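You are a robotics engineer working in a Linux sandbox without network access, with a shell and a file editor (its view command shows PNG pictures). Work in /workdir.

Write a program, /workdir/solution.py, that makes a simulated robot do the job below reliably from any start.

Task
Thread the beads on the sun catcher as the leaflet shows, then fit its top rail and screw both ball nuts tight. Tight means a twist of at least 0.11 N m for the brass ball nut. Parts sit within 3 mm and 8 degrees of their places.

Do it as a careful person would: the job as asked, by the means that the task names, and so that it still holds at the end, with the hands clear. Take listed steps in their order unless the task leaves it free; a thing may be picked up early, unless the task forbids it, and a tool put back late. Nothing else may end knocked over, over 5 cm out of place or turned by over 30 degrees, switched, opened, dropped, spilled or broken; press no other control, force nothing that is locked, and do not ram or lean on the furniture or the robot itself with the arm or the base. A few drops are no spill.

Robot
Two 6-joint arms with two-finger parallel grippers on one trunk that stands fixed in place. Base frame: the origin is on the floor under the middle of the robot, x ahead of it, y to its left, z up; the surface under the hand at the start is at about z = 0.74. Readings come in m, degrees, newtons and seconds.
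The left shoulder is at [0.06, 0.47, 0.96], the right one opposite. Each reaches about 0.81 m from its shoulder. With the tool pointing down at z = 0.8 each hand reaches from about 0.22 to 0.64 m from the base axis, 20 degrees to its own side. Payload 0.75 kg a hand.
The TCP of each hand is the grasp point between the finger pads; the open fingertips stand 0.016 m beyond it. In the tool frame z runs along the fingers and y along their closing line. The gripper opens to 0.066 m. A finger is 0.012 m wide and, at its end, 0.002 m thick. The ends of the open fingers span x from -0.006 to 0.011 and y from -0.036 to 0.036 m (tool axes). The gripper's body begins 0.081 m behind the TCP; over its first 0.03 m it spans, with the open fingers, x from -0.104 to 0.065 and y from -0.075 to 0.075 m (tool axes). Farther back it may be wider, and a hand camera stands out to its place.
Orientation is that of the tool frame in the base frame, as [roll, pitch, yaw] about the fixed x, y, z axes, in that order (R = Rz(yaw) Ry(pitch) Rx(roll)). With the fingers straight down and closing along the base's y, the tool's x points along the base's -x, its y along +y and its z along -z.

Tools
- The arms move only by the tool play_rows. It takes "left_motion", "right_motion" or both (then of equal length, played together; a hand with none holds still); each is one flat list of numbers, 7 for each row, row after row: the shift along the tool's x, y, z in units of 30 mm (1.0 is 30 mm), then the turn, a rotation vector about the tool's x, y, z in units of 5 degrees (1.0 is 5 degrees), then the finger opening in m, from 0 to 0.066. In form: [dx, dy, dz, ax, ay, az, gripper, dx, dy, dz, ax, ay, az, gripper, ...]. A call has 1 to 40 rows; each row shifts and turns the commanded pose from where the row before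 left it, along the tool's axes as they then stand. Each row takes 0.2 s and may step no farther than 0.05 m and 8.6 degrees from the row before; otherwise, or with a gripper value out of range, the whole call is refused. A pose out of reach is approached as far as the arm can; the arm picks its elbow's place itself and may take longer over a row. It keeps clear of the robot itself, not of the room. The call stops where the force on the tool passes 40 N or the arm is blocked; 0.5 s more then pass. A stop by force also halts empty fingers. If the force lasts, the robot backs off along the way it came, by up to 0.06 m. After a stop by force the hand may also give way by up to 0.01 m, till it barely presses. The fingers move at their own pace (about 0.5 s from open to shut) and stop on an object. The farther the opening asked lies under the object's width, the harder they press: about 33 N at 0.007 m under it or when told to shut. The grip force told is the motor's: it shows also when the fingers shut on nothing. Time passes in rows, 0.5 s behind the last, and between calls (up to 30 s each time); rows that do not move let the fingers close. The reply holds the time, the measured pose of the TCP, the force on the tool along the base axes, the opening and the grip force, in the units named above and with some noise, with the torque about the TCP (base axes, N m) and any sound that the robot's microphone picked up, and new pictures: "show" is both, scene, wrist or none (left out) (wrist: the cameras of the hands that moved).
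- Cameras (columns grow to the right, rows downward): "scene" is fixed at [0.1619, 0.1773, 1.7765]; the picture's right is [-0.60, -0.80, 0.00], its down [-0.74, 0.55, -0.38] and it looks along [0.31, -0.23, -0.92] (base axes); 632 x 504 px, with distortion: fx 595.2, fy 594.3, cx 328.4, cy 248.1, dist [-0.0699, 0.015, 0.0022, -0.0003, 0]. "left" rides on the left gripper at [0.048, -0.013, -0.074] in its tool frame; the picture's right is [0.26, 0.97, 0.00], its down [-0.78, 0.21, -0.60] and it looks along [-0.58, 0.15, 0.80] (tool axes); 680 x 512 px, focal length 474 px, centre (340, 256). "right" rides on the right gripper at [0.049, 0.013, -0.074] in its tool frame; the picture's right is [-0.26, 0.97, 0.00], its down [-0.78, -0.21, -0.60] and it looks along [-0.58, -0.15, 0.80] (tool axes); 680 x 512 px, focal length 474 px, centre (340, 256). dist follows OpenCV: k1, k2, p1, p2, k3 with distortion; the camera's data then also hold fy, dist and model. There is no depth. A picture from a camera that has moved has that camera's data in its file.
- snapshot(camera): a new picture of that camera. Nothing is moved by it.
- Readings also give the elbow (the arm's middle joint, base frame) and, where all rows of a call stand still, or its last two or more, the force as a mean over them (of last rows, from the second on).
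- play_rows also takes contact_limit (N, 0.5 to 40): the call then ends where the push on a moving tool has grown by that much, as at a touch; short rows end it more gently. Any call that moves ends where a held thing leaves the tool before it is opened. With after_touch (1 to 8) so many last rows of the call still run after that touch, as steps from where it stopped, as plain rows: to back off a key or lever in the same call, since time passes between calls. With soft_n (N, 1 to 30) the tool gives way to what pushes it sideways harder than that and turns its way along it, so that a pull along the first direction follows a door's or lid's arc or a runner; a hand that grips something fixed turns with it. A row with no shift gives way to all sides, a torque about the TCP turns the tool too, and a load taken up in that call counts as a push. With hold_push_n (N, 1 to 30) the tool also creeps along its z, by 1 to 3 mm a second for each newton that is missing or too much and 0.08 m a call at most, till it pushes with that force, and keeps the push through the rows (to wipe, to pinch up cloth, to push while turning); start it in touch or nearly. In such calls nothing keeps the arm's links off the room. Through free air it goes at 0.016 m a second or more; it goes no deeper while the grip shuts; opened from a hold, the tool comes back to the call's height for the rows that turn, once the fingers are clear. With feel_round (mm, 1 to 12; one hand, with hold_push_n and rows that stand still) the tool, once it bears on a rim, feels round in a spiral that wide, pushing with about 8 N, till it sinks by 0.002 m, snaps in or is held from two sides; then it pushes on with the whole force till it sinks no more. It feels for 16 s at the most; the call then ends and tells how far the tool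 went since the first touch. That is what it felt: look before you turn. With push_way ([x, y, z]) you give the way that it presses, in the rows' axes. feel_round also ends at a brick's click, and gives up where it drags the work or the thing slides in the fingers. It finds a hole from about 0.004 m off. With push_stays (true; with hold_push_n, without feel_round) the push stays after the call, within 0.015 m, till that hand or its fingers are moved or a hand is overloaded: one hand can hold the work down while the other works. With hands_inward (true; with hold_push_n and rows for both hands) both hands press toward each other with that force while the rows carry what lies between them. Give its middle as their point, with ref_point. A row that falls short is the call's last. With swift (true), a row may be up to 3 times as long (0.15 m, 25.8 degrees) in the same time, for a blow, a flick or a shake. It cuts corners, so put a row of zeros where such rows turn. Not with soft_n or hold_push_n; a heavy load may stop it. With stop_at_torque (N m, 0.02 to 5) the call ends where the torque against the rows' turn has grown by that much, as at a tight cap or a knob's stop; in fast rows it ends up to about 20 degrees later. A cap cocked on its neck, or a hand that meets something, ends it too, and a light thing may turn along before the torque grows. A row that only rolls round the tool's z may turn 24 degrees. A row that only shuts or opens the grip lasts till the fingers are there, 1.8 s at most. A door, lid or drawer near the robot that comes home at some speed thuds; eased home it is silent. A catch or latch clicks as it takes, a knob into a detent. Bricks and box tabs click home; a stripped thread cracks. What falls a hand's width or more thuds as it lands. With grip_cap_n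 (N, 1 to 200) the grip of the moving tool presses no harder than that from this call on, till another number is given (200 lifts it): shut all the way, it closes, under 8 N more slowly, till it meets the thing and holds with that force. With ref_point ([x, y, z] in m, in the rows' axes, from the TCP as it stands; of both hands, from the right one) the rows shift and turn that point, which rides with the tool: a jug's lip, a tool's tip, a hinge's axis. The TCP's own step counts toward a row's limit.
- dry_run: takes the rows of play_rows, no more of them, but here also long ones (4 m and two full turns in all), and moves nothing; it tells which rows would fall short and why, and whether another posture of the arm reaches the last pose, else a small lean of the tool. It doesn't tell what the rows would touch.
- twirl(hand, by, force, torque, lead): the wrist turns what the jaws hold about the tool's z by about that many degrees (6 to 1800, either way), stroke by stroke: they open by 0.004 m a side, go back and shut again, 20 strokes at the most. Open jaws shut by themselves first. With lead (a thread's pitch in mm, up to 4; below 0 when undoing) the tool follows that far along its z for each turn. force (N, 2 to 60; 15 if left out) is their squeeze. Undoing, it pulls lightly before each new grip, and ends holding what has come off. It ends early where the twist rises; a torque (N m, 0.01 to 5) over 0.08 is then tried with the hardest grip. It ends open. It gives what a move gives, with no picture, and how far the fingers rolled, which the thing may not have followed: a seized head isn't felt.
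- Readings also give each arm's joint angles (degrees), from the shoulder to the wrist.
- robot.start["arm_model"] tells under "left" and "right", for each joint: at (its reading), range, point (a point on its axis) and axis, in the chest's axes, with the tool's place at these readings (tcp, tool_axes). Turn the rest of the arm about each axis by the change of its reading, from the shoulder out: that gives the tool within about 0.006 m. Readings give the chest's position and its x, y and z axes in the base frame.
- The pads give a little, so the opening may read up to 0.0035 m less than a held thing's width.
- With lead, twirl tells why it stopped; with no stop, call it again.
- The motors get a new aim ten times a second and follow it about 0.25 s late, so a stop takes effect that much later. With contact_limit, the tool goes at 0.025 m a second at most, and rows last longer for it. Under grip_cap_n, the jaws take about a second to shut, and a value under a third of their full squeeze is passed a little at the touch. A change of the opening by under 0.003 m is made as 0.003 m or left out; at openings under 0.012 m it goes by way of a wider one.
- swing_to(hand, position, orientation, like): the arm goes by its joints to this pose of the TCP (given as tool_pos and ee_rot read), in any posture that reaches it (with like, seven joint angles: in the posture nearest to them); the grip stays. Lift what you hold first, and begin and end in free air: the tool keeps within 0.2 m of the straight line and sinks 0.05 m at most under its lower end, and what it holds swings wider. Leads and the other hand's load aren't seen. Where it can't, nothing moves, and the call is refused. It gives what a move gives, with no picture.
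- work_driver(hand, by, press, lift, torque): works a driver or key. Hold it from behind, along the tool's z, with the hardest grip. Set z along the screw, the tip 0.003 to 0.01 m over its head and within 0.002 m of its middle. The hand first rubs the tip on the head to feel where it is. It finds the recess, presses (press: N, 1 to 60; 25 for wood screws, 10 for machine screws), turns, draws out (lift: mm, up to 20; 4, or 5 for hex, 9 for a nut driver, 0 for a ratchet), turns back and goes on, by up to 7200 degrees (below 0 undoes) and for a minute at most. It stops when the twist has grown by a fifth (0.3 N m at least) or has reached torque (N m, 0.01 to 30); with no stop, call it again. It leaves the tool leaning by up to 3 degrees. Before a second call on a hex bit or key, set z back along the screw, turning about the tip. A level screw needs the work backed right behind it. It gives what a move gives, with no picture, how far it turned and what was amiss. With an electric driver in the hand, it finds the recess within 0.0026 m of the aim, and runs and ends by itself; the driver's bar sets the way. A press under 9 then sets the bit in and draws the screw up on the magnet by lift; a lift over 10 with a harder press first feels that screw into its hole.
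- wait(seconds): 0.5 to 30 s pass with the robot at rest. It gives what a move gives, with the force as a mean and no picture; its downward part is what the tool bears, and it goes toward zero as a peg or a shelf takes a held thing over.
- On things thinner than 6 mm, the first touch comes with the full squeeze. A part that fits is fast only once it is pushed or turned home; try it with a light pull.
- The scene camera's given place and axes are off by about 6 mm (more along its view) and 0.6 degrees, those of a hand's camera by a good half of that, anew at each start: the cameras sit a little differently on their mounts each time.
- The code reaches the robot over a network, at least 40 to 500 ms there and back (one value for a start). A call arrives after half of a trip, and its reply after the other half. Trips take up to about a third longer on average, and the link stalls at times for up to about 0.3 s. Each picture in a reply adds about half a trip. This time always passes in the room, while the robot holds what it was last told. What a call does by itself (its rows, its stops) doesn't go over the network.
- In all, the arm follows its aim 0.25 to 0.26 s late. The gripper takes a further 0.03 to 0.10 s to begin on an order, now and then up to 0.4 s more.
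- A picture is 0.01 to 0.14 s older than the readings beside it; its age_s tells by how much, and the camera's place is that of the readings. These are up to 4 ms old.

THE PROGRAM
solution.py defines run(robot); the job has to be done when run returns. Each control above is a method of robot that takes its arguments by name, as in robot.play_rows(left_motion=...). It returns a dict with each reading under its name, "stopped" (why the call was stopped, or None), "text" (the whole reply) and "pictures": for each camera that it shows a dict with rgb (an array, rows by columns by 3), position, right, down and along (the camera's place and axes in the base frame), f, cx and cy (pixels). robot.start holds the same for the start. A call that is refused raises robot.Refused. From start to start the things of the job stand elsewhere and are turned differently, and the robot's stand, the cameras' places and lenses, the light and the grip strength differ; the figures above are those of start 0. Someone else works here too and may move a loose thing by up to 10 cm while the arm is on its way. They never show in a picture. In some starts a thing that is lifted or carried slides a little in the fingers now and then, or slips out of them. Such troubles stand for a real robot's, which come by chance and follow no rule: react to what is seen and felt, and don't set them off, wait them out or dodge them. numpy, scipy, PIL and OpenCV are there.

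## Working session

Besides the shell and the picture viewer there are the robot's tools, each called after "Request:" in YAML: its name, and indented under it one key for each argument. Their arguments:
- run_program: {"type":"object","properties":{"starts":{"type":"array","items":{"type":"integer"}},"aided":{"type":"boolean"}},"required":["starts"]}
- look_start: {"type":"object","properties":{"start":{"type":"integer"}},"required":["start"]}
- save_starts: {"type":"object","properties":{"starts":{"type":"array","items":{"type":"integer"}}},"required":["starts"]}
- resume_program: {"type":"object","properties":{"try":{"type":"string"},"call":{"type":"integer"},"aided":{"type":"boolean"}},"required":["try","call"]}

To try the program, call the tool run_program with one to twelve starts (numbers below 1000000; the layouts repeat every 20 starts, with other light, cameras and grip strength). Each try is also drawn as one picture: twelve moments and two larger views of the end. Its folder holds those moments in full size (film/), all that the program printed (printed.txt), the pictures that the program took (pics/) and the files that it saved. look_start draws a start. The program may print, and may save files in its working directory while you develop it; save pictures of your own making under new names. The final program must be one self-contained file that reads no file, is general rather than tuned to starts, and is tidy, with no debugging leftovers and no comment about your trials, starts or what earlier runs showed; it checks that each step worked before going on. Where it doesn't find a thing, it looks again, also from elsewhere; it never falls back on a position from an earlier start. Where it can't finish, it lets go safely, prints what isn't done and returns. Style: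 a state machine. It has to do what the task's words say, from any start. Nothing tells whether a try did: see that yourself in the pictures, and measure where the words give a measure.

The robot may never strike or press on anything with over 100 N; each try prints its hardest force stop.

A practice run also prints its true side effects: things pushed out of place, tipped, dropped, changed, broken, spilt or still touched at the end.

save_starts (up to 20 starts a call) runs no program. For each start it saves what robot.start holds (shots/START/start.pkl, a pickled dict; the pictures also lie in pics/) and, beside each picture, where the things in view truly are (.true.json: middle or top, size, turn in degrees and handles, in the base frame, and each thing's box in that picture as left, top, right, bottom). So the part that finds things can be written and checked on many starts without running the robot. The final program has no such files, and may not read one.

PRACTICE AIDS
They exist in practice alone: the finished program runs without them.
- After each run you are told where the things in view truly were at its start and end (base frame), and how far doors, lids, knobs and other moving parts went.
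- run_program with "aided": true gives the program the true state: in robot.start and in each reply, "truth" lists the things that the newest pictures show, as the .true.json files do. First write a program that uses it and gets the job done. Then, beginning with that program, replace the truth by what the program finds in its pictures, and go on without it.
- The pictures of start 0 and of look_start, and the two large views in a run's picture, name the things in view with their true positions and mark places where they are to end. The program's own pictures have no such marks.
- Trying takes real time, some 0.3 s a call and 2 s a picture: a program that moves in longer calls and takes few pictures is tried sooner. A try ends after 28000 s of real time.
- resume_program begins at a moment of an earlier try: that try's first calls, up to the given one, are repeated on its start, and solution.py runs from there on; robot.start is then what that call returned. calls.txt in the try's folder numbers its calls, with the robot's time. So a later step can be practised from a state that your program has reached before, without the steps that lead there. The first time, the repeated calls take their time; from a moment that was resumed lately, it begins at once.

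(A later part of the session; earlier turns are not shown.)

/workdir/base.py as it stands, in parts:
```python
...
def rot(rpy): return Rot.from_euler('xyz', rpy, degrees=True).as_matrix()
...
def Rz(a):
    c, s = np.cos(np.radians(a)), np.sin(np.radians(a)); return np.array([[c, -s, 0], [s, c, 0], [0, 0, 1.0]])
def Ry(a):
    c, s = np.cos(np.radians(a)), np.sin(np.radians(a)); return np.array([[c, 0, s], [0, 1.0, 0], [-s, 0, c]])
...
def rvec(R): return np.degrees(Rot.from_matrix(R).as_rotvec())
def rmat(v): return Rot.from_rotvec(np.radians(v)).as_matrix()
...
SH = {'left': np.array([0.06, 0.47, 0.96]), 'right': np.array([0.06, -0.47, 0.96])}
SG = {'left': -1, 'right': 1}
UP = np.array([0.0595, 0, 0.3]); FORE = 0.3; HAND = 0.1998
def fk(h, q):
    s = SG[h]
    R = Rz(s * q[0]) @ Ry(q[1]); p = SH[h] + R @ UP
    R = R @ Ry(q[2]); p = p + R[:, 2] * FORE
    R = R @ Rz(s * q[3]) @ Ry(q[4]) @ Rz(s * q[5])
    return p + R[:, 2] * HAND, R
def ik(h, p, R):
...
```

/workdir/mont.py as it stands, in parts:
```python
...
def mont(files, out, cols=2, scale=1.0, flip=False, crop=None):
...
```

```bash
cd /workdir; cat > vis0.py <<'EOF'
from base import *
MM=1e-3
def ringpts(profile, n=32, at=(0,0)):
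    a=np.arange(n)*2*np.pi/n
    return np.vstack([np.c_[at[0]+r*np.cos(a), at[1]+r*np.sin(a), np.full(n,z)] for r,z in profile])*MM
def slab(l,w,z0,z1,r):
    d=[np.array([np.cos(e)*np.cos(a),np.cos(e)*np.sin(a),np.sin(e)]) for e in np.radians([0,22,45,68,90]) for a in np.radians([0,22,45,68,90])]
    d=np.array(d)*r+[l/2-r,w/2-r,(z1-z0)/2-r]
    return (np.vstack([d*[a,b,c] for a in(1,-1) for b in (1,-1) for c in (1,-1)])+[0,0,(z0+z1)/2])*MM
G=dict(base_h=20,base_r=2,rod_x=40,rod_r=2,rod_top=135,rod_tap=3,rod_tip=1,post_x=90,post_r=6,shoulder=125,stud_r=3,cham=1.5,stud_tip=2,L=220,W=70,top=144)
def frame_solids(g=G):
    S=[('walnut',slab(g['L'],g['W'],0,g['base_h'],g['base_r']))]
    for k in(-1,0,1): S.append(('brass',ringpts([(g['rod_r'],g['base_h']),(g['rod_r'],g['rod_top']-g['rod_tap']),(g['rod_tip'],g['rod_top'])],24,(k*g['rod_x'],0))))
    for k in(-1,1):
        S.append(('brass',ringpts([(g['post_r'],g['base_h']),(g['post_r'],g['shoulder'])],32,(k*g['post_x'],0))))
        S.append(('brass',ringpts([(g['stud_r'],g['shoulder']),(g['stud_r'],g['top']-g['cham']),(g['stud_tip'],g['top'])],32,(k*g['post_x'],0))))
    return S
F=473.9; C=np.array([339.5,255.5])
FEAT={'brass':np.array([.3,.7,-1.25]),'walnut':np.array([.45,-1.1,0.0])}
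def pix(Y): return Y[...,:2]/np.maximum(Y[...,2:],1e-3)*F+C
def contour(solids,R,t,gap=5):
    out=[];hulls=[]
    for si,(mat,P) in enumerate(solids):
        Y=P@R.T+t
        if Y[:,2].min()<0.01: hulls.append(None); continue
        U=pix(Y); idx=cv2.convexHull(U.astype(np.float32),returnPoints=False)[:,0]
        H=U[idx]; hulls.append(H)
        e=np.roll(H,-1,0)-H; ln=np.linalg.norm(e,axis=1); cum=np.r_[0,np.cumsum(ln)]
        s=np.arange(gap/2,cum[-1],gap); k=np.searchsorted(cum,s)-1; w=(s-cum[k])/ln[k]
        a,b=idx[k],np.roll(idx,-1)[k]
        w3=w*Y[a,2]/(w*Y[a,2]+(1-w)*Y[b,2])
        n=np.c_[e[k,1],-e[k,0]]/ln[k,None]
        out.append(np.c_[np.full(len(s),si),a,b,w3,H[k]+e[k]*w[:,None],n])
    if not out: return np.zeros((0,8))
    A=np.vstack(out); U=A[:,4:6]
    keep=(U[:,0]>3)&(U[:,0]<676)&(U[:,1]>3)&(U[:,1]<508)
    A=A[keep];U=A[:,4:6];keep=np.ones(len(A),bool)
    for si,H in enumerate(hulls):
        if H is None or solids[si][0]=='walnut': continue
        e=np.roll(H,-1,0)-H; n=np.c_[e[:,1],-e[:,0]]/np.maximum(np.linalg.norm(e,axis=1),1e-9)[:,None]
        d=(U@n.T-(H*n).sum(1)).max(1)
        keep&=(d>2.5)|(A[:,0]==si)
    return A[keep]
def points(solids,A):
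    X=np.zeros((len(A),3))
    for si,(m,P) in enumerate(solids):
        k=A[:,0]==si; a=A[k,1].astype(int);b=A[k,2].astype(int);w=A[k,3:4]
        X[k]=P[a]*(1-w)+P[b]*w
    return X
def fingers(rgb):
    im=cv2.GaussianBlur(rgb,(0,0),1.2).astype(np.float32)
    mx=im.max(2);mn=im.min(2)
    m=((mx<125)&(mx-mn<0.3*mx+6)).astype(np.uint8)
    m=cv2.morphologyEx(m,cv2.MORPH_OPEN,np.ones((5,5),np.uint8))
    return cv2.dilate(m,np.ones((7,7),np.uint8))>0
def search(img,mask,solids,A,rng):
    s=np.arange(-rng-3,rng+3.01,0.5)
    U=A[:,4:6];N=A[:,6:8];T=np.c_[-N[:,1],N[:,0]]
    prof=0
    for o in(-1.5,0,1.5):
        P=(U[:,None]+N[:,None]*s[None,:,None]+T[:,None]*o).astype(np.float32)
        prof=prof+cv2.remap(img,P[...,0],P[...,1],cv2.INTER_LINEAR,borderMode=cv2.BORDER_REPLICATE)/3
    W=np.array([FEAT[m] for m,_ in solids])[A[:,0].astype(int)]
    f=np.einsum('nsc,nc->ns',prof,W)
    k=np.array([.35,.8,1,.7,0,-.7,-1,-.8,-.35]);k/=k[:4].sum()
    g=cv2.filter2D(f,-1,k[None])
    g=g[:,5:-5];ss=s[5:-5]
    j=np.argmax(g[:,1:-1]*np.exp(-.5*(ss[1:-1]/rng)**2),1)+1;i=np.arange(len(A))
    a,b,c=g[i,j-1],g[i,j],g[i,j+1]
    ok=(b>=a)&(b>=c)&(b>10)
    off=ss[j]+0.25*np.clip((a-c)/np.minimum(a-2*b+c,-1e-6),-1,1)
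    Q=U+N*off[:,None]
    for Z in(Q,U): ok&=~mask[np.clip(Z[:,1].round().astype(int),0,511),np.clip(Z[:,0].round().astype(int),0,679)]
    return Q,ok*np.clip(b/30,0,1)
def fit(rgb,solids,R,t,ranges=(16,10,6,4,2.5,2.5),pivot=np.array([0,0,.07]),sig=(4,.01)):
    img=rgb.astype(np.float32);mask=fingers(rgb);R0,t0=R,t
    x=np.zeros(6);Wp=np.diag([1/sig[0]**2]*3+[1/(sig[1]*1000)**2]*3)
    c=R0@pivot+t0
    def pose(x):
        D=rmat(x[:3]);return D@R0,D@(t0-c)+c+x[3:]*MM
    for rng in ranges:
        A=contour(solids,*pose(x))
        if len(A)<20: return None
        Q,w=search(img,mask,solids,A,rng);X=points(solids,A);N=A[:,6:8]
        def res(x):
            R,t=pose(x);return ((pix(X@R.T+t)-Q)*N).sum(1)
        for it in range(4):
            r=res(x);J=np.array([(res(x+d*.01)-r)/.01 for d in np.eye(6)]).T
            sc=max(.5,rng/(2+it*1.5));ww=w/(1+(r/sc)**2)**2/sc**2*.25
            H=J.T@(J*ww[:,None]);x=x-np.linalg.solve(H+Wp,J.T@(ww*r)+Wp@x)
    r=res(x);vis=~mask[A[:,5].astype(int),A[:,4].astype(int)]
    R,t=pose(x)
    return dict(R=R,t=t,A=A,Q=Q,w=w,r=r,H=H,good=((abs(r)<1)&(w>0)).sum(),seen=vis.sum())
def draw(rgb,f):
    im=cv2.resize(rgb[...,::-1],None,fx=2,fy=2,interpolation=cv2.INTER_CUBIC).copy()
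    for a,r,w in zip(f['A'],f['r'],f['w']):
        cv2.circle(im,tuple(int(v) for v in (a[4:6]*2+.5)*4),5,(0,255,0) if abs(r)<1 and w>0 else (255,0,255) if w>0 else (255,0,0),-1,cv2.LINE_AA,2)
    return im[::-1,::-1]
def camR(c):
    u,_,v=np.linalg.svd(np.array([c['right'],c['down'],c['along']]).T); return u@v
def best_fit(c,tp,Rw,tw,solids):
    Rc=camR(c);pc=c['position'];best=None
    img=c['rgb'].astype(np.float32)
    f=cv2.GaussianBlur(img,(0,0),1.5)@FEAT['brass']; f=np.clip((f-25)/40,0,1)-.25; f[fingers(c['rgb'])]=0
    X=np.array([[x,0,z] for x in(-90,-40,0,40,90) for z in np.linspace(22,134,25)])*MM@Rw.T+tw
    cand=[]
    for rx in np.arange(-7,7.1,1):
      for ry in np.arange(-7,7.1,1):
        D=rmat([rx,ry,0]);R=D@Rc;p=tp+D@(pc-tp)
        for dx in(-6,-3,0,3,6):
          for dy in(-6,-3,0,3,6):
            pp=p+np.array([dx,dy,0])*MM
            U=pix((X-pp)@R).round().astype(int);k=(U[:,0]>=0)&(U[:,0]<680)&(U[:,1]>=0)&(U[:,1]<512)
            cand.append((f[U[k,1],U[k,0]].sum(),R,pp))
    cand.sort(key=lambda a:-a[0])
    for s,R,p in cand[:40:8]:
        o=fit(c['rgb'],solids,R.T@Rw,R.T@(tw-p))
        if o and (best is None or o['good']>best['good']): best=o
    return best
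if __name__=='__main__':
    S=frame_solids();out=[]
    for run in['004_start13','004_start8','004_start19']:
        L=pickle.load(open(f'runs/{run}/log.pkl','rb'))
        fr=[t for t in L[0]['truth'] if 'frame' in t['name']][0]
        Rw=Rz(fr['yaw']);tw=np.array([*fr['centre'][:2],.74])
        for i,r in enumerate(L):
            if r['tag']!='frame':continue
            h=r['hand'];c=r['pictures'][h]
            o=best_fit(c,np.array(r[h+'_tool_pos']),Rw,tw,S)
            if o: o.update(run=run,i=i,h=h,rec=r,Rw=Rw,tw=tw);out.append(o);print(i,o['good'],o['seen'],end=' | ')
    pickle.dump(out,open('tmp/fits.pkl','wb'))
    from mont import mont
    mont([draw(o['rec']['pictures'][o['h']]['rgb'],o) for o in out[3::22]],'tmp/m.png',2,0.62)
EOF
time python3 vis0.py
```

```text
8 241 342 | 9 207 316 | 10 303 513 | 11 197 332 | 12 283 419 | 13 197 295 | 14 195 280 | 15 182 263 | 16 240 374 | 17 218 320 | 18 183 288 | 19 226 335 | 20 301 431 | 21 288 411 | 22 241 381 | 23 262 395 | 24 278 468 | 25 282 408 | 26 239 403 | 27 239 435 | 28 200 289 | 29 252 435 | 36 203 451 | 37 199 364 | 38 184 417 | 39 198 391 | 40 204 377 | 41 224 391 | 42 163 311 | 43 179 338 | 44 182 317 | 45 188 311 | 46 119 236 | 47 193 334 | 48 196 374 | 49 212 356 | 50 171 334 | 51 219 427 | 52 204 369 | 53 199 394 | 54 195 424 | 55 199 407 | 56 184 415 | 57 211 349 | 8 232 362 | 9 231 312 | 10 209 269 | 11 284 423 | 12 227 345 | 13 205 295 | 14 219 318 | 15 219 340 | 16 250 335 | 17 269 390 | 18 253 391 | 19 269 382 | 20 244 353 | 21 260 442 | 22 257 383 | 23 275 419 | 24 247 400 | 25 256 403 | 26 249 322 | 27 323 455 | 28 263 365 | 29 245 309 | 36 254 382 | 37 268 372 | 38 248 422 | 39 239 325 | 40 287 434 | 41 273 379 | 42 261 355 | 43 300 402 | 44 285 413 | 45 255 351 | 46 206 284 | 47 258 384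 | 48 322 466 | 49 210 307 | 50 184 241 | 51 283 450 | 52 225 288 | 53 227 293 | 54 251 326 | 55 231 326 | 56 271 377 | 57 235 317 | 8 190 318 | 9 201 372 | 10 180 324 | 11 218 432 | 12 229 397 | 13 207 421 | 14 215 397 | 15 201 410 | 16 218 446 | 17 193 391 | 18 193 361 | 19 192 391 | 20 163 268 | 21 184 366 | 22 204 399 | 23 206 429 | 24 173 328 | 25 180 347 | 26 197 360 | 27 199 395 | 28 229 396 | 29 201 340 | 36 215 361 | 37 201 354 | 38 175 271 | 39 184 257 | 40 164 228 | 41 231 422 | 42 156 246 | 43 174 245 | 44 199 318 | 45 162 279 | 46 232 453 | 47 234 335 | 48 198 335 | 49 239 414 | 50 167 272 | 51 175 283 | 52 188 270 | 53 175 304 | 54 178 347 | 55 217 334 | 56 256 425 | 57 193 320 | 
real	0m48.896s
user	0m48.973s
sys	0m0.611s
```

View /workdir/tmp/m.png

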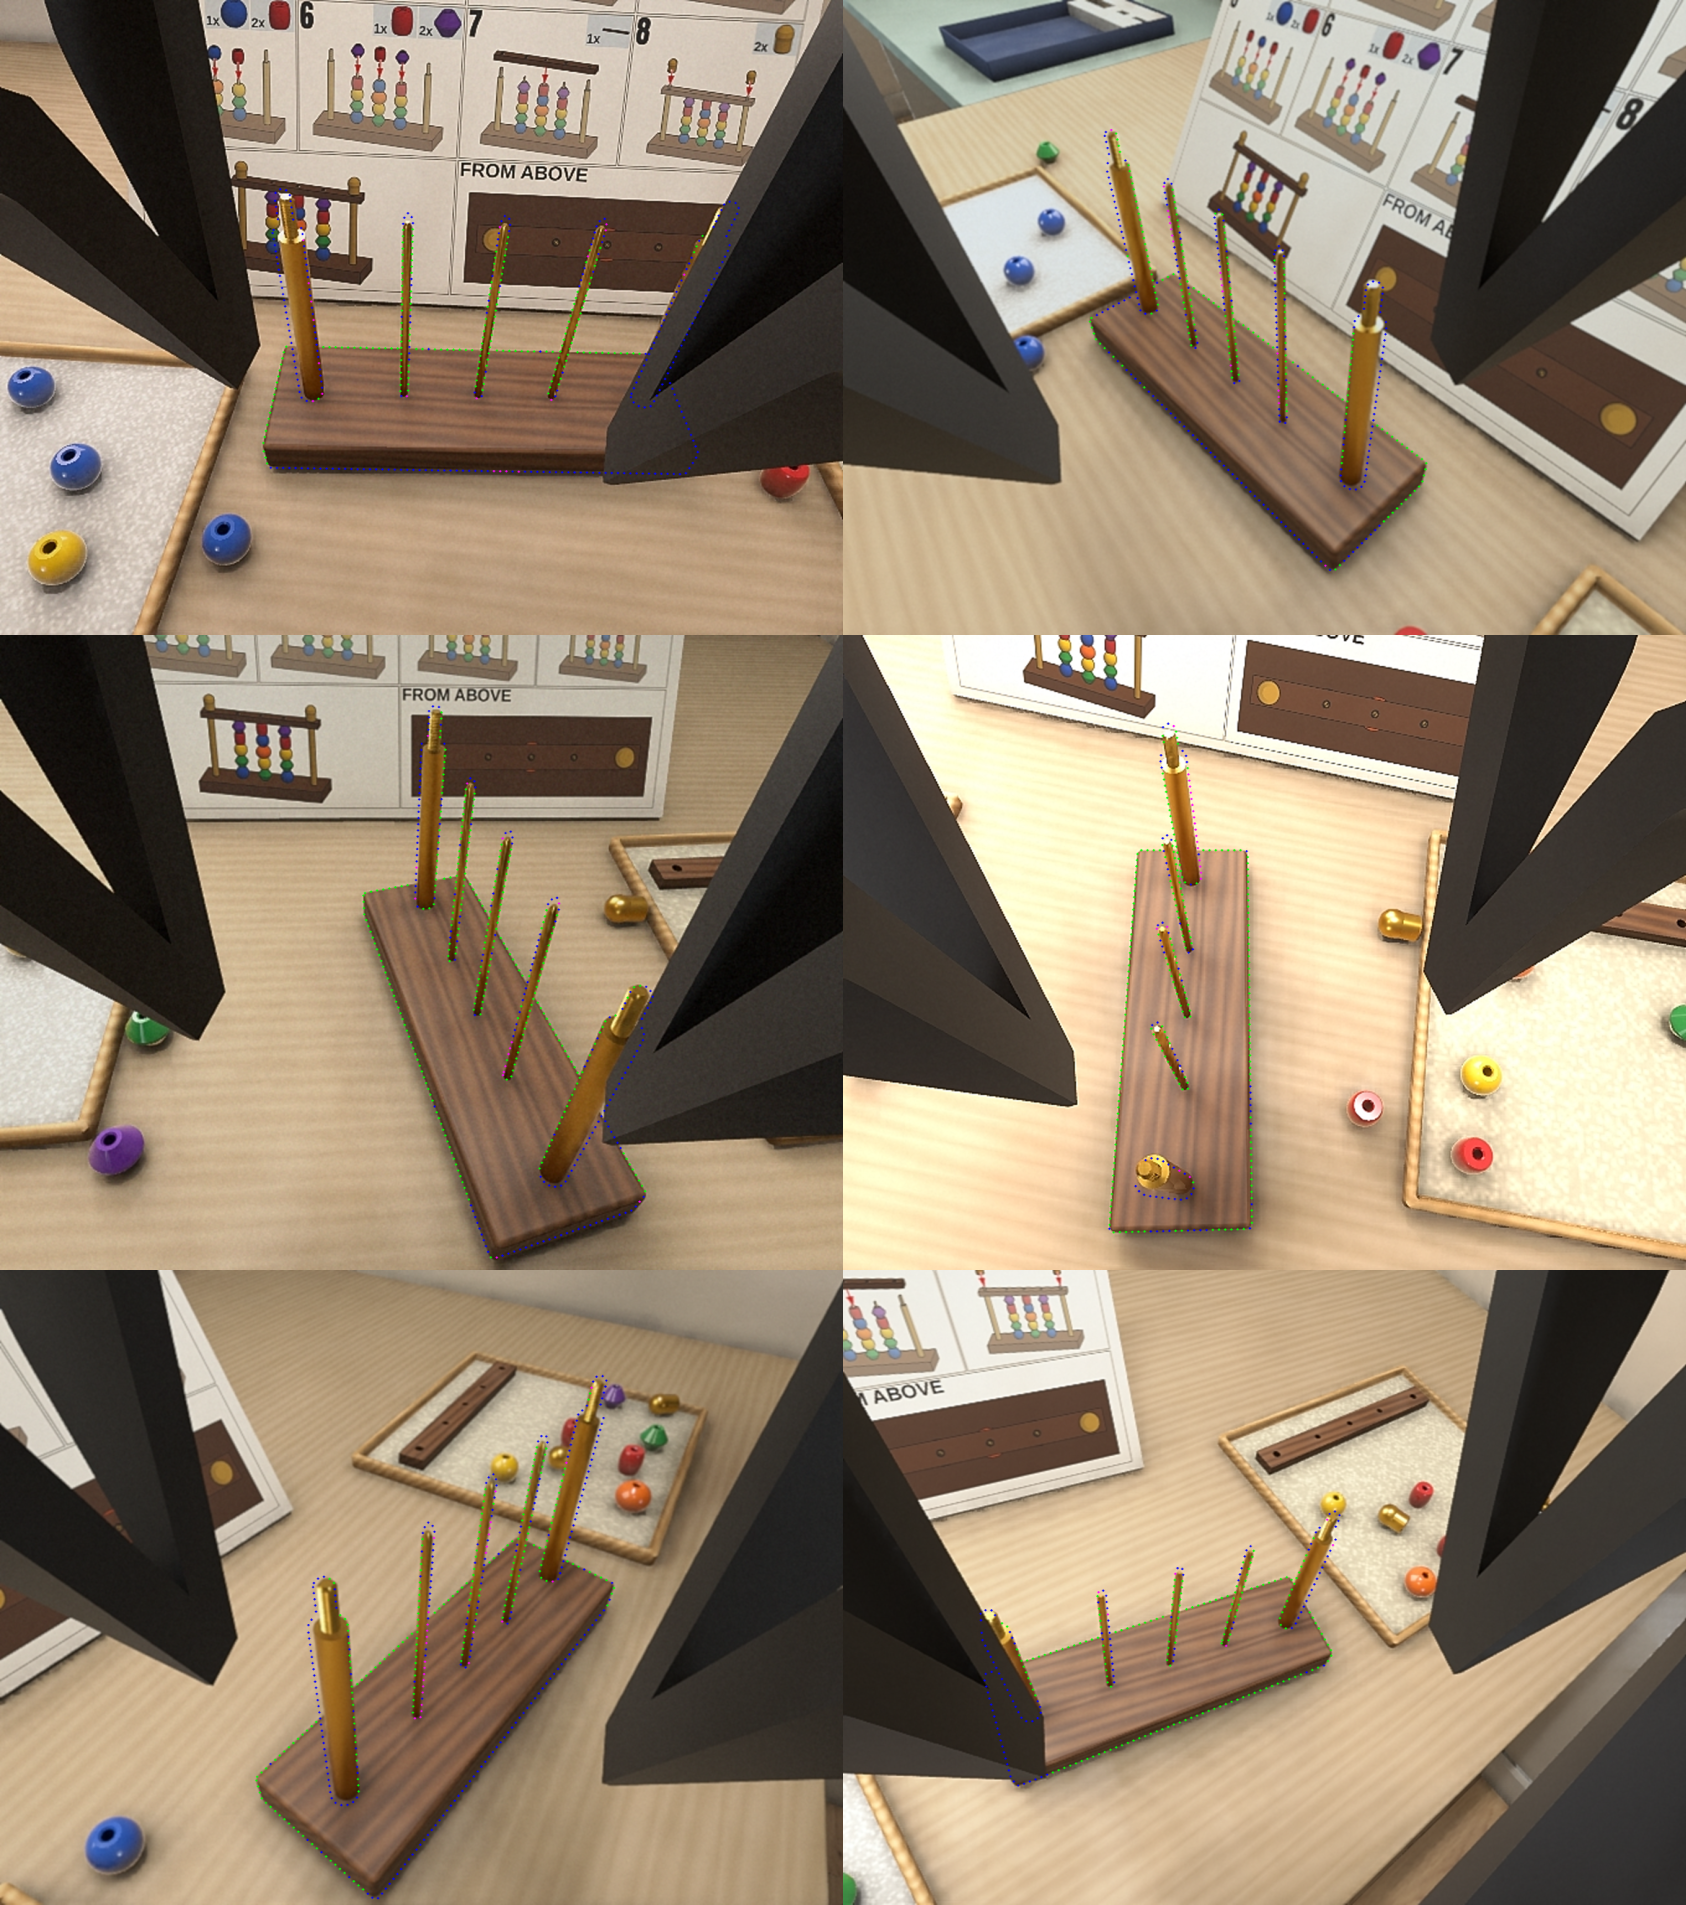

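```bash
cd /workdir; cat > geo.py <<'EOF'
from vis0 import *
O=pickle.load(open('tmp/fits.pkl','rb'))
g=dict(G);g.update(post_r=5,rod_r=1.6,rod_top=133,rod_tip=.7)
keys=['base_h','base_r','rod_x','rod_r','rod_top','rod_tap','rod_tip','post_x','post_r','shoulder','stud_r','cham','stud_tip','W','top']
for it in range(5):
    S=frame_solids(g);SS=[frame_solids({**g,k:g[k]+.05}) for k in keys]
    Hs=np.eye(len(keys))*1.;bs=np.zeros(len(keys));tot=np.zeros(2)
    for o in O:
        rgb=o['rec']['pictures'][o['h']]['rgb']
        o.update(fit(rgb,S,o['R'],o['t'],ranges=(5,3,2.5)))
        A,Q,w,r=o['A'],o['Q'],o['w'],o['r'];N=A[:,6:8];X=points(S,A);R,t=o['R'],o['t']
        res=lambda X,R,t:((pix(X@R.T+t)-Q)*N).sum(1)
        Jg=np.array([(res(points(s,A),R,t)-r)/.05 for s in SS]).T
        Jp=np.array([(res(X,rmat(d[:3])@R,t+d[3:]*MM)-r)/.01 for d in np.eye(6)*.01]).T
        ww=w/(1+(r/1.2)**2)**2
        B=np.linalg.solve(Jp.T@(Jp*ww[:,None]),Jp.T@(np.c_[Jg,r]*ww[:,None]));Z=np.c_[Jg,r]-Jp@B
        Hs+=Z[:,:-1].T@(Z[:,:-1]*ww[:,None]);bs+=Z[:,:-1].T@(ww*Z[:,-1]);tot+=[o['good'],o['seen']]
    d=-np.linalg.solve(Hs,bs)
    for k,v in zip(keys,d):g[k]+=v
    print(tot[0]/tot[1],{k:round(float(g[k]),2) for k in keys})
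pickle.dump(O,open('tmp/fits2.pkl','wb'))
EOF
time python3 geo.py
```

```text
0.6449159583306704 {'base_h': 20.61, 'base_r': 3.21, 'rod_x': 40.07, 'rod_r': 1.71, 'rod_top': 132.05, 'rod_tap': 2.74, 'rod_tip': 0.88, 'post_x': 88.75, 'post_r': 5.09, 'shoulder': 124.32, 'stud_r': 2.87, 'cham': 1.7, 'stud_tip': 1.57, 'W': 70.02, 'top': 143.2}
0.8085768892133914 {'base_h': 20.73, 'base_r': 3.45, 'rod_x': 40.07, 'rod_r': 1.74, 'rod_top': 131.67, 'rod_tap': 2.48, 'rod_tip': 0.94, 'post_x': 88.24, 'post_r': 5.13, 'shoulder': 123.99, 'stud_r': 2.82, 'cham': 1.48, 'stud_tip': 1.67, 'W': 69.99, 'top': 142.73}
0.8505635654404 {'base_h': 20.71, 'base_r': 3.48, 'rod_x': 40.06, 'rod_r': 1.74, 'rod_top': 131.38, 'rod_tap': 2.32, 'rod_tip': 0.98, 'post_x': 88.12, 'post_r': 5.15, 'shoulder': 123.7, 'stud_r': 2.81, 'cham': 1.48, 'stud_tip': 1.67, 'W': 69.97, 'top': 142.38}
0.8513738101918802 {'base_h': 20.71, 'base_r': 3.5, 'rod_x': 40.06, 'rod_r': 1.74, 'rod_top': 131.24, 'rod_tap': 2.27, 'rod_tip': 1.01, 'post_x': 88.09, 'post_r': 5.16, 'shoulder': 123.57, 'stud_r': 2.8, 'cham': 1.46, 'stud_tip': 1.72, 'W': 69.97, 'top': 142.24}
0.8531577242793911 {'base_h': 20.7, 'base_r': 3.49, 'rod_x': 40.06, 'rod_r': 1.74, 'rod_top': 131.15, 'rod_tap': 2.23, 'rod_tip': 1.03, 'post_x': 88.08, 'post_r': 5.16, 'shoulder': 123.51, 'stud_r': 2.8, 'cham': 1.44, 'stud_tip': 1.75, 'W': 69.97, 'top': 142.18}
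real	0m26.620s
user	0m25.244s
sys	0m2.080s
```

```bash
cd /workdir; python3 - <<'EOF'
import re
s=open('vis0.py').read()
s=s.replace("    A=A[keep];U=A[:,4:6];keep=np.ones(len(A),bool)","    A=A[keep];U=A[:,4:6];keep=points(solids,A)[:,2]>0.008")
s=s.replace("G=dict(base_h=20,base_r=2,rod_x=40,rod_r=2,rod_top=135,rod_tap=3,rod_tip=1,post_x=90,post_r=6,shoulder=125,stud_r=3,cham=1.5,stud_tip=2,L=220,W=70,top=144)","G=dict(base_h=22,base_r=3.4,rod_x=40,rod_r=1.74,rod_top=132.5,rod_tap=2.3,rod_tip=1,post_x=88,post_r=5.15,shoulder=125,stud_r=2.8,cham=1.45,stud_tip=1.75,L=220,W=70,top=143.7)")
open('vis0.py','w').write(s)
s=open('geo.py').read()
s=s.replace("fits.pkl","fits2.pkl").replace("g.update(post_r=5,rod_r=1.6,rod_top=133,rod_tip=.7)","").replace("['base_h','base_r','rod_x',","['L','base_r','rod_x',").replace("'post_x',","").replace("for it in range(5):","for o in O: o['t']=o['t']-o['R'][:,2]*.0013\nfor it in range(4):").replace("open('tmp/fits2.pkl','wb')","open('tmp/fits3.pkl','wb')")
open('geo.py','w').write(s)
EOF
python3 geo.py | tail -2
cat > err.py <<'EOF'
from vis0 import *
O=pickle.load(open('tmp/fits3.pkl','rb'))
for o in O:
    r=o['rec'];h=o['h'];c=r['pictures'][h];Rc=camR(c);tp=np.array(r[h+'_tool_pos']);Rt=rot(r[h+'_ee_rot'])
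    Rtrue=o['Rw']@o['R'].T;ptrue=o['tw']-Rtrue@o['t']
    D=Rtrue@Rc.T;tcp=ptrue+D@(tp-c['position'])
    o.update(D=D,dp=(tcp-tp)*1000,q=np.array(r[h+'_joint angles'])[[0,1,3,4,5,6]],Rt=Rt,tp=tp,Rtrue=Rtrue,ptrue=ptrue)
if __name__=='__main__':
  for o in O[:44]:
    Ra=Rz(SG[o['h']]*o['q'][0])
    print(o['h'][0],o['q'].round().astype(int),'arm rot',(Ra.T@rvec(o['D'])).round(1),'dp',(Ra.T@o['dp']).round(1),'tool dp',(o['Rt'].T@o['dp']).round(1),'lag',(o['q']-ik(o['h'],*o['rec']['cmd'][o['h']])).round(1))
EOF
python3 err.py
```

```text
0.8605092937696877 {'L': 219.89, 'base_r': 3.64, 'rod_x': 40.03, 'rod_r': 1.74, 'rod_top': 132.22, 'rod_tap': 2.15, 'rod_tip': 1.06, 'post_r': 5.16, 'shoulder': 124.67, 'stud_r': 2.79, 'cham': 1.44, 'stud_tip': 1.74, 'W': 69.98, 'top': 143.31}
0.8605719508382038 {'L': 219.88, 'base_r': 3.64, 'rod_x': 40.03, 'rod_r': 1.74, 'rod_top': 132.23, 'rod_tap': 2.17, 'rod_tip': 1.06, 'post_r': 5.16, 'shoulder': 124.67, 'stud_r': 2.79, 'cham': 1.46, 'stud_tip': 1.73, 'W': 69.98, 'top': 143.31}
l [53 16 78  1 80 22] arm rot [1.8 1.  0.3] dp [-4.2  3.3  3. ] tool dp [ 2.4  4.5 -3.5] lag [ 0.1 -0.   1.7 -0.1 -0.1  0.7]
l [ 51  44  32  -1 112  13] arm rot [1.9 0.9 1. ] dp [-2.9  2.   4.7] tool dp [ 3.   2.9 -4.2] lag [ 0.5 -1.   3.7  0.3 -1.4  0.7]
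l [ 43  35  67   6  74 -35] arm rot [ 1.4  1.2 -0.2] dp [-3.4  4.2  1.7] tool dp [ 5.   1.5 -2.4] lag [ 0.2  1.9  0.4 -0.3 -0.1  0. ]
l [60 29 70 -6 73 49] arm rot [2.  0.7 0.2] dp [-3.9  1.2  3.1] tool dp [ 1.3  3.6 -3.4] lag [-0.1  1.6  0.6  0.1  0.3 -0.2]
l [ 38  27  80  11  60 -47] arm rot [ 1.1  1.4 -0.5] dp [-3.6  3.8 -0.2] tool dp [ 5.   0.4 -1.3] lag [ 0.1  0.6  1.  -0.4  0.2  0.3]
l [ 44  26  62  -2  94 -26] arm rot [1.7 1.  0.6] dp [-2.7  4.6  4.1] tool dp [ 4.6  3.1 -3.8] lag [-0.2  0.4  2.4  0.  -0.8 -0.3]
l [ 43  36  53  -5  89 -58] arm rot [1.4 1.  0.6] dp [-2.5  4.6  3.4] tool dp [ 5.4  0.7 -3.1] lag [ 0.2 -0.1  2.   0.  -0.4  0.2]
l [ 69  38  44 -10 103  62] arm rot [2.3 0.7 0.8] dp [-3.2  0.6  4.7] tool dp [ 0.4  3.9 -4.2] lag [ 0.1  0.2  1.8  0.  -0.5 -0.2]
l [ 47  33  58  -2  88 -18] arm rot [1.7 1.  0.5] dp [-3.3  3.8  3.6] tool dp [ 4.3  2.8 -3.5] lag [ 0.1  1.1  0.3 -0.   0.2  0.4]
l [ 47  36  48  -4 101 -27] arm rot [1.7 1.  0.8] dp [-2.5  4.2  4.9] tool dp [ 4.6  2.7 -4.4] lag [ 0.4  0.1  1.9  0.2 -0.7  0.5]
l [ 62  44  34  -2 102  65] arm rot [2.3 0.9 0.9] dp [-2.8  0.1  2.8] tool dp [ 1.   2.6 -2.8] lag [-0.2  0.3  1.9  0.3 -0.5 -0.3]
l [61 34 64 -8 78 66] arm rot [2.2 0.7 0.4] dp [-2.9  0.3  3.2] tool dp [ 0.5  2.7 -3.4] lag [ 0.3  2.6 -0.9  0.3  0.7 -0.8]
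l [ 41  25  79   5  70 -28] arm rot [ 1.4  1.1 -0.2] dp [-3.4  4.1  1.6] tool dp [ 4.6  2.1 -2.3] lag [0.3 1.7 0.  0.  0.1 0.5]
l [ 38   5 109  19  49 -18] arm rot [ 1.   1.2 -0.9] dp [-5.   2.9 -0.9] tool dp [ 5.3  2.2 -1.4] lag [ 0.1  1.4  0.  -0.   0.4 -0.2]
l [ 48  46  40   2 101  10] arm rot [2.  1.  0.6] dp [-3.   2.5  4.5] tool dp [ 3.1  2.9 -4.2] lag [ 0.   0.1  1.6 -0.2 -0.3 -0.3]
l [ 43  46  43   2  92 -41] arm rot [1.6 1.2 0.5] dp [-2.7  4.   3.2] tool dp [ 4.6  1.2 -3.3] lag [ 0.3  2.8 -0.9 -0.3  0.6  0.4]
l [ 45  37  63   5  78 -10] arm rot [1.6 1.1 0. ] dp [-4.1  3.5  2.7] tool dp [ 4.4  2.6 -3.2] lag [-0.2  2.1  0.3  0.   0.  -0.4]
l [ 41  13  95   6  59 -25] arm rot [ 1.2  1.1 -0.4] dp [-4.1  4.   0.6] tool dp [ 5.   2.1 -1.9] lag [ 0.1  1.8  0.2 -0.1  0.1 -0. ]
l [46 18 90 10 59 12] arm rot [ 1.4  1.1 -0.5] dp [-4.9  2.3  0.7] tool dp [ 3.8  3.3 -2.2] lag [-0.4  0.4  0.9 -0.2  0.2 -0.4]
l [ 54  14 100 -12  48  16] arm rot [ 1.3  0.6 -0.4] dp [-4.3  2.8  1.9] tool dp [ 3.   3.7 -2.7] lag [-0.4  1.5  0.1  0.7  0.4 -0.3]
l [ 57  44  40  -7 102  32] arm rot [2.1 0.7 0.8] dp [-3.1  0.9  4.7] tool dp [ 2.1  3.1 -4.3] lag [-0.4  0.5  1.8 -0.  -0.9 -0.5]
l [ 62  35  68 -14  70  63] arm rot [2.2 0.5 0.2] dp [-2.9  0.   3.4] tool dp [ 0.5  2.6 -3.7] lag [-0.3  1.9  0.   0.4  0.2 -0.7]
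r [ 52  10 111 -24  33  -2] arm rot [ 1.3  1.7 -0.9] dp [ -5.2 -10.4  -4.4] tool dp [ 9.9 -6.6  3.6] lag [-0.3 -0.1  1.3  0.4  0.2 -0.1]
r [ 52  42  41  -8 100 -14] arm rot [3.7 1.4 2. ] dp [-4.7 -5.4 -2.4] tool dp [ 5.5 -4.   3.3] lag [ 0.2  0.4  1.1 -0.1 -0.2  0.2]
r [ 50  11  95  -5  59 -13] arm rot [2.5 1.2 0.5] dp [-4.2 -4.6 -2.7] tool dp [ 5.8 -3.1  1.8] lag [ 0.4  1.6 -0.3 -0.5  0.7  0.2]
r [ 46  16  89   0  62 -19] arm rot [2.7 0.9 0.7] dp [-3.7 -4.1 -2.1] tool dp [ 5.2 -2.5  1.3] lag [ 0.4 -0.   1.3 -0.  -0.   0.3]
r [ 47  50  32   5 100   9] arm rot [3.6 0.7 2.4] dp [-4.6 -5.2 -0.3] tool dp [ 3.8 -5.8  0.1] lag [-0.1  0.4  0.9 -0.2  0.1 -0.2]
r [ 30  25  83  23  66 -59] arm rot [ 3.2 -0.4  0.9] dp [ 0.3 -4.1  2.3] tool dp [ 1.9 -2.5 -3.5] lag [ 0.2  1.9 -0.3 -0.5  0.1  0.6]
r [ 52  48  32   3 100  29] arm rot [3.5 0.8 2.5] dp [-4.9 -5.  -0.4] tool dp [ 2.  -6.7  0.2] lag [-0.1  0.7  0.7 -0.1 -0.1 -0.8]
r [56 41 51  2 81 58] arm rot [3.2 0.9 1.7] dp [-5.1 -4.5 -1.2] tool dp [-1.1 -6.8  0.4] lag [-0.2  2.2 -0.   0.1  0.3 -0.7]
r [48 36 49  6 97 23] arm rot [3.7 0.6 2.2] dp [-4.7 -4.2  0.1] tool dp [ 2.7 -5.6 -0.3] lag [ 0.3  1.7  1.1 -0.2 -0.2  0.2]
r [ 51  31  50  -1 105   2] arm rot [3.7 1.  2.3] dp [-5.5 -4.  -1.2] tool dp [ 5.2 -4.2  1.8] lag [-0.3  2.   0.1  0.   0.1  0.3]
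r [ 31  26  69  13  79 -66] arm rot [3.6 0.  1.7] dp [-0.8 -4.5 -0.4] tool dp [ 4.3 -1.2 -0.6] lag [ 0.2  1.1 -0.  -0.5  0.3  0.4]
r [ 46  47  37   1 101 -20] arm rot [3.8 0.8 2.3] dp [-4.  -5.3 -1. ] tool dp [ 5.5 -3.7  1.2] lag [-0.1  0.3  1.6 -0.1 -0.6 -0.4]
r [ 51  47  37  -6 102  -6] arm rot [3.9 1.2 2. ] dp [-4.9 -5.5 -1.9] tool dp [ 5.  -4.9  2.9] lag [-0.1  1.8  0.7  0.1  0.1 -0.3]
r [ 31  22  82  16  68 -51] arm rot [3.1 0.  1. ] dp [-1.8 -4.7  2.2] tool dp [ 3.9 -1.8 -3.6] lag [ 0.1  1.8 -0.1 -0.4  0.3  0.3]
r [54 44 48  2 86 50] arm rot [3.3 0.9 1.7] dp [-4.9 -4.2 -1. ] tool dp [-0.2 -6.5  0.6] lag [-0.2  0.1  1.8 -0.1 -0.7 -0.5]
r [ 44  31  70   3  73 -14] arm rot [3.2 0.6 1.2] dp [-3.4 -4.5 -1.8] tool dp [ 4.5 -3.6  1.3] lag [ 0.   1.8  0.1 -0.2  0.3  0.1]
r [ 41  33  62   5  81 -37] arm rot [3.4 0.5 1.6] dp [-2.3 -4.6 -1. ] tool dp [ 4.7 -2.4  0.5] lag [ 0.2  0.1  1.4 -0.3 -0.3  0.3]
r [ 41  14  94   4  57 -40] arm rot [2.6 0.6 0.6] dp [-2.8 -4.5 -1.7] tool dp [ 5.3 -1.7  0.7] lag [-0.   1.6  0.   0.   0.4  0.1]
r [51 14 95 -5 56 -5] arm rot [2.4 1.2 0.4] dp [-4.7 -5.3 -3. ] tool dp [ 6.  -4.3  2.1] lag [-0.2  0.8  0.1  0.1  0.1 -0.6]
r [50 24 78 -2 70 -3] arm rot [3. 1. 1.] dp [-4.2 -4.5 -2.2] tool dp [ 4.8 -4.1  1.8] lag [ 0.1  0.4  1.2 -0.2 -0.4 -0.6]
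r [56 21 82 -1 66 35] arm rot [2.7 0.9 0.9] dp [-5.4 -3.9 -3.2] tool dp [ 2.6 -6.6  2.2] lag [-0.4  1.7 -0.1  0.2  0.4 -0.7]
r [ 33  28  70  16  81 -43] arm rot [ 3.4 -0.   1.4] dp [-2.  -4.2  2.7] tool dp [ 3.6 -1.3 -3.8] lag [-0.2  0.1  1.4 -0.3 -0.3 -0.2]
```

```bash
cd /workdir; cat > err2.py <<'EOF'
from err import *
from scipy.optimize import least_squares
def links(h,q):
    s=SG[h];A=[];P=[]
    R=Rz(s*q[0]);A+=[s*R[:,2],R[:,1]];P+=[SH[h],SH[h]]
    R=R@Ry(q[1]);p=SH[h]+R@UP;A.append(R[:,1]);P.append(p)
    R=R@Ry(q[2]);p=p+R[:,2]*FORE;A.append(s*R[:,2]);P.append(p)
    R=R@Rz(s*q[3]);A.append(R[:,1]);P.append(p)
    R=R@Ry(q[4]);A.append(s*R[:,2]);P.append(p);R=R@Rz(s*q[5])
    return np.array(A),np.array(P),p+R[:,2]*HAND,R
def grav(h,q):
    A,P,tcp,R=links(h,q)
    M=[(1,.8,(P[1]+P[2])/2),(2,.9,(P[2]+P[3])/2),(4,.9,P[4]+R[:,2]*.1)]
    return np.array([sum(m*A[j]@np.cross(c-P[j],[0,0,-9.81]) for k,m,c in M if k>=j) for j in range(6)])
names=dict(dq=6,bt=3,br=2,ct=3,cr=3,flex=4,lash=6,lens=2)
def trial(oo,use,show=False):
    h=oo[0]['h'];sl={};n=0
    for k in use: sl[k]=slice(n,n+names[k]);n+=names[k]
    pre=[]
    for o in oo:
        q=ik(h,o['tp'],o['Rt']);c=o['rec']['pictures'][h]
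        pre.append((q,grav(h,q),o['Rt'].T@(c['position']-o['tp']),o['Rt'].T@camR(c),q-ik(h,*o['rec']['cmd'][h])))
    ct0=np.mean([p[2] for p in pre],0);cR0=Rot.from_matrix([p[3] for p in pre]).mean().as_matrix()
    lm=np.mean([p[4] for p in pre],0)
    def res(x):
        g=lambda k:x[sl[k]] if k in sl else np.zeros(names[k]);out=[]
        for o,(q,tau,_,_,lag) in zip(oo,pre):
            qq=q+g('dq')+g('lash')*np.tanh((lag-lm)/.15);qq[[1,2,3,4]]+=g('flex')*tau[[1,2,3,4]]
            p,R=fk(h,qq);B=rmat([*g('br'),0]);p=SH[h]+B@(p-SH[h])+g('bt')*MM;R=B@R
            pc=p+R@(ct0+g('ct')*MM);Rc=R@cR0@rmat(g('cr'))
            cen=o['tw']+[0,0,.07]
            a=o['Rtrue'].T@(cen-o['ptrue']);b=Rc.T@(cen-pc)
            out.append(np.r_[rvec(o['Rtrue']@Rc.T)*2,(a-b)*1000])
        return np.r_[np.ravel(out),x*.01]
    s=least_squares(res,np.zeros(n),loss='soft_l1',f_scale=.5)
    r=s.fun[:-n].reshape(-1,6)
    print('  ',use,'rot',(r[:,:3].std(0)/2).round(2),'pos',r[:,3:].std(0).round(2))
    if show: print('      ',{k:s.x[v].round(2).tolist() for k,v in sl.items()})
for run in['004_start13','004_start8','004_start19']:
  for h in SH:
    oo=[o for o in O if o['run']==run and o['h']==h];print(run,h)
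    trial(oo,['dq','ct','cr']);trial(oo,['dq','bt','ct','cr'],True);trial(oo,['dq','bt','ct','cr','flex'],True);trial(oo,['dq','bt','ct','cr','flex','lash'],True)
EOF
time python3 err2.py
```

```text
004_start13 left
   ['dq', 'ct', 'cr'] rot [0.13 0.07 0.04] pos [0.38 0.49 0.4 ]
   ['dq', 'bt', 'ct', 'cr'] rot [0.05 0.05 0.05] pos [0.17 0.15 0.21]
       {'dq': [0.89, 0.04, -0.08, -1.98, 1.39, 0.58], 'bt': [5.87, 0.51, -2.06], 'ct': [3.07, -0.62, -4.87], 'cr': [-0.32, 0.17, -0.78]}
   ['dq', 'bt', 'ct', 'cr', 'flex'] rot [0.05 0.05 0.05] pos [0.16 0.15 0.21]
       {'dq': [0.88, 0.05, -0.18, -1.98, 1.4, 0.58], 'bt': [6.01, 0.43, -2.96], 'ct': [3.08, -0.63, -5.69], 'cr': [-0.32, 0.17, -0.77], 'flex': [-0.0, 0.03, -0.13, -0.25]}
   ['dq', 'bt', 'ct', 'cr', 'flex', 'lash'] rot [0.05 0.05 0.05] pos [0.16 0.16 0.2 ]
       {'dq': [0.88, 0.06, -0.13, -1.98, 1.4, 0.58], 'bt': [5.93, 0.41, -3.09], 'ct': [3.06, -0.62, -5.83], 'cr': [-0.32, 0.17, -0.77], 'flex': [-0.01, 0.02, -0.14, -0.26], 'lash': [-0.0, 0.01, 0.01, -0.01, 0.0, 0.0]}
004_start13 right
   ['dq', 'ct', 'cr'] rot [0.09 0.06 0.05] pos [0.32 0.26 0.61]
   ['dq', 'bt', 'ct', 'cr'] rot [0.09 0.05 0.05] pos [0.27 0.26 0.61]
       {'dq': [-1.32, -0.03, -0.06, 3.52, 1.18, -2.37], 'bt': [2.51, -2.36, -0.09], 'ct': [0.95, -1.71, 2.13], 'cr': [-0.08, 0.38, -0.61]}
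   ['dq', 'bt', 'ct', 'cr', 'flex'] rot [0.1  0.05 0.05] pos [0.23 0.19 0.6 ]
       {'dq': [-1.36, -0.65, -0.38, 3.51, 1.37, -2.46], 'bt': [3.11, -0.81, -3.52], 'ct': [1.28, -1.82, 0.63], 'cr': [-0.07, 0.35, -0.55], 'flex': [0.04, 0.11, -0.08, -0.16]}
   ['dq', 'bt', 'ct', 'cr', 'flex', 'lash'] rot [0.1  0.06 0.05] pos [0.21 0.19 0.59]
       {'dq': [-1.37, -0.61, -0.33, 3.51, 1.39, -2.49], 'bt': [2.88, -0.76, -3.67], 'ct': [1.34, -1.83, 0.42], 'cr': [-0.08, 0.35, -0.54], 'flex': [0.04, 0.08, -0.15, -0.08], 'lash': [0.01, 0.0, -0.01, 0.0, -0.02, 0.02]}
004_start8 left
   ['dq', 'ct', 'cr'] rot [0.15 0.15 0.05] pos [0.55 0.44 0.35]
   ['dq', 'bt', 'ct', 'cr'] rot [0.09 0.05 0.04] pos [0.21 0.16 0.22]
       {'dq': [-0.19, -0.01, -0.09, 1.42, 2.56, 1.51], 'bt': [9.88, 2.52, -0.87], 'ct': [-4.45, -1.51, 2.39], 'cr': [-0.31, -0.45, 0.63]}
   ['dq', 'bt', 'ct', 'cr', 'flex'] rot [0.07 0.04 0.04] pos [0.19 0.17 0.22]
       {'dq': [-0.24, -0.32, -0.25, 1.42, 2.64, 1.41], 'bt': [9.86, 1.44, -3.35], 'ct': [-4.34, -1.32, 0.93], 'cr': [-0.29, -0.42, 0.58], 'flex': [0.01, 0.07, -0.23, -0.34]}
   ['dq', 'bt', 'ct', 'cr', 'flex', 'lash'] rot [0.07 0.04 0.04] pos [0.2  0.14 0.22]
       {'dq': [-0.26, -0.35, -0.26, 1.41, 2.68, 1.4], 'bt': [9.61, 1.42, -3.91], 'ct': [-4.45, -1.28, 0.66], 'cr': [-0.27, -0.43, 0.6], 'flex': [0.02, 0.07, -0.23, -0.36], 'lash': [-0.01, 0.0, -0.01, -0.01, -0.0, 0.01]}
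004_start8 right
   ['dq', 'ct', 'cr'] rot [0.09 0.08 0.05] pos [0.24 0.44 0.42]
   ['dq', 'bt', 'ct', 'cr'] rot [0.06 0.08 0.04] pos [0.17 0.19 0.24]
       {'dq': [0.72, -0.12, -0.06, -2.45, 0.44, 1.09], 'bt': [1.16, 2.02, -2.36], 'ct': [4.05, 0.94, -1.75], 'cr': [-0.32, -0.68, 1.04]}
   ['dq', 'bt', 'ct', 'cr', 'flex'] rot [0.06 0.08 0.05] pos [0.15 0.2  0.23]
       {'dq': [0.74, -0.1, -0.47, -2.45, 0.38, 1.11], 'bt': [1.34, 2.0, -1.69], 'ct': [4.08, 0.96, -1.38], 'cr': [-0.32, -0.68, 1.04], 'flex': [-0.0, 0.12, 0.11, -0.05]}
   ['dq', 'bt', 'ct', 'cr', 'flex', 'lash'] rot [0.06 0.08 0.04] pos [0.13 0.17 0.24]
       {'dq': [0.71, -0.05, -0.64, -2.44, 0.33, 1.09], 'bt': [1.1, 2.12, -1.19], 'ct': [4.08, 0.91, -1.17], 'cr': [-0.33, -0.68, 1.01], 'flex': [-0.01, 0.17, 0.22, -0.09], 'lash': [0.01, -0.01, -0.02, -0.01, -0.02, 0.03]}
004_start19 left
   ['dq', 'ct', 'cr'] rot [0.09 0.16 0.05] pos [0.42 0.53 0.4 ]
   ['dq', 'bt', 'ct', 'cr'] rot [0.04 0.06 0.04] pos [0.13 0.23 0.26]
       {'dq': [0.23, 0.16, -0.49, 0.35, -2.06, 1.54], 'bt': [-5.04, 2.94, -0.7], 'ct': [-4.37, -0.69, -2.15], 'cr': [0.04, -0.29, -0.16]}
   ['dq', 'bt', 'ct', 'cr', 'flex'] rot [0.05 0.05 0.04] pos [0.15 0.19 0.22]
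       {'dq': [0.24, -0.11, -0.36, 0.36, -1.93, 1.6], 'bt': [-4.52, 2.64, -4.21], 'ct': [-4.49, -0.86, -4.17], 'cr': [0.11, -0.28, -0.09], 'flex': [0.02, -0.05, -0.33, 0.01]}
   ['dq', 'bt', 'ct', 'cr', 'flex', 'lash'] rot [0.05 0.05 0.04] pos [0.14 0.16 0.19]
       {'dq': [0.2, -0.04, -0.09, 0.34, -1.91, 1.56], 'bt': [-4.93, 2.5, -4.13], 'ct': [-4.52, -0.79, -4.08], 'cr': [0.12, -0.29, -0.1], 'flex': [0.01, -0.12, -0.19, -0.03], 'lash': [-0.01, -0.02, -0.01, -0.02, 0.0, -0.02]}
004_start19 right
   ['dq', 'ct', 'cr'] rot [0.11 0.05 0.06] pos [0.2  0.29 0.37]
   ['dq', 'bt', 'ct', 'cr'] rot [0.07 0.05 0.05] pos [0.15 0.18 0.35]
       {'dq': [-0.06, 0.15, -0.43, -0.64, 1.12, 0.07], 'bt': [0.29, 1.96, -1.73], 'ct': [-3.55, -2.93, 3.54], 'cr': [-0.07, -0.87, 1.51]}
   ['dq', 'bt', 'ct', 'cr', 'flex'] rot [0.08 0.05 0.05] pos [0.15 0.18 0.34]
       {'dq': [-0.06, 0.1, -0.25, -0.64, 1.14, 0.04], 'bt': [0.35, 2.05, -2.18], 'ct': [-3.55, -2.93, 3.3], 'cr': [-0.06, -0.88, 1.52], 'flex': [0.0, -0.05, -0.03, 0.02]}
   ['dq', 'bt', 'ct', 'cr', 'flex', 'lash'] rot [0.08 0.05 0.05] pos [0.14 0.17 0.35]
       {'dq': [-0.06, 0.09, -0.29, -0.63, 1.15, 0.06], 'bt': [0.4, 1.98, -2.25], 'ct': [-3.51, -2.92, 3.26], 'cr': [-0.07, -0.88, 1.51], 'flex': [0.0, -0.04, -0.04, -0.0], 'lash': [0.0, 0.0, -0.01, 0.0, 0.0, -0.01]}
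real	0m16.725s
user	0m16.813s
sys	0m0.088s
```

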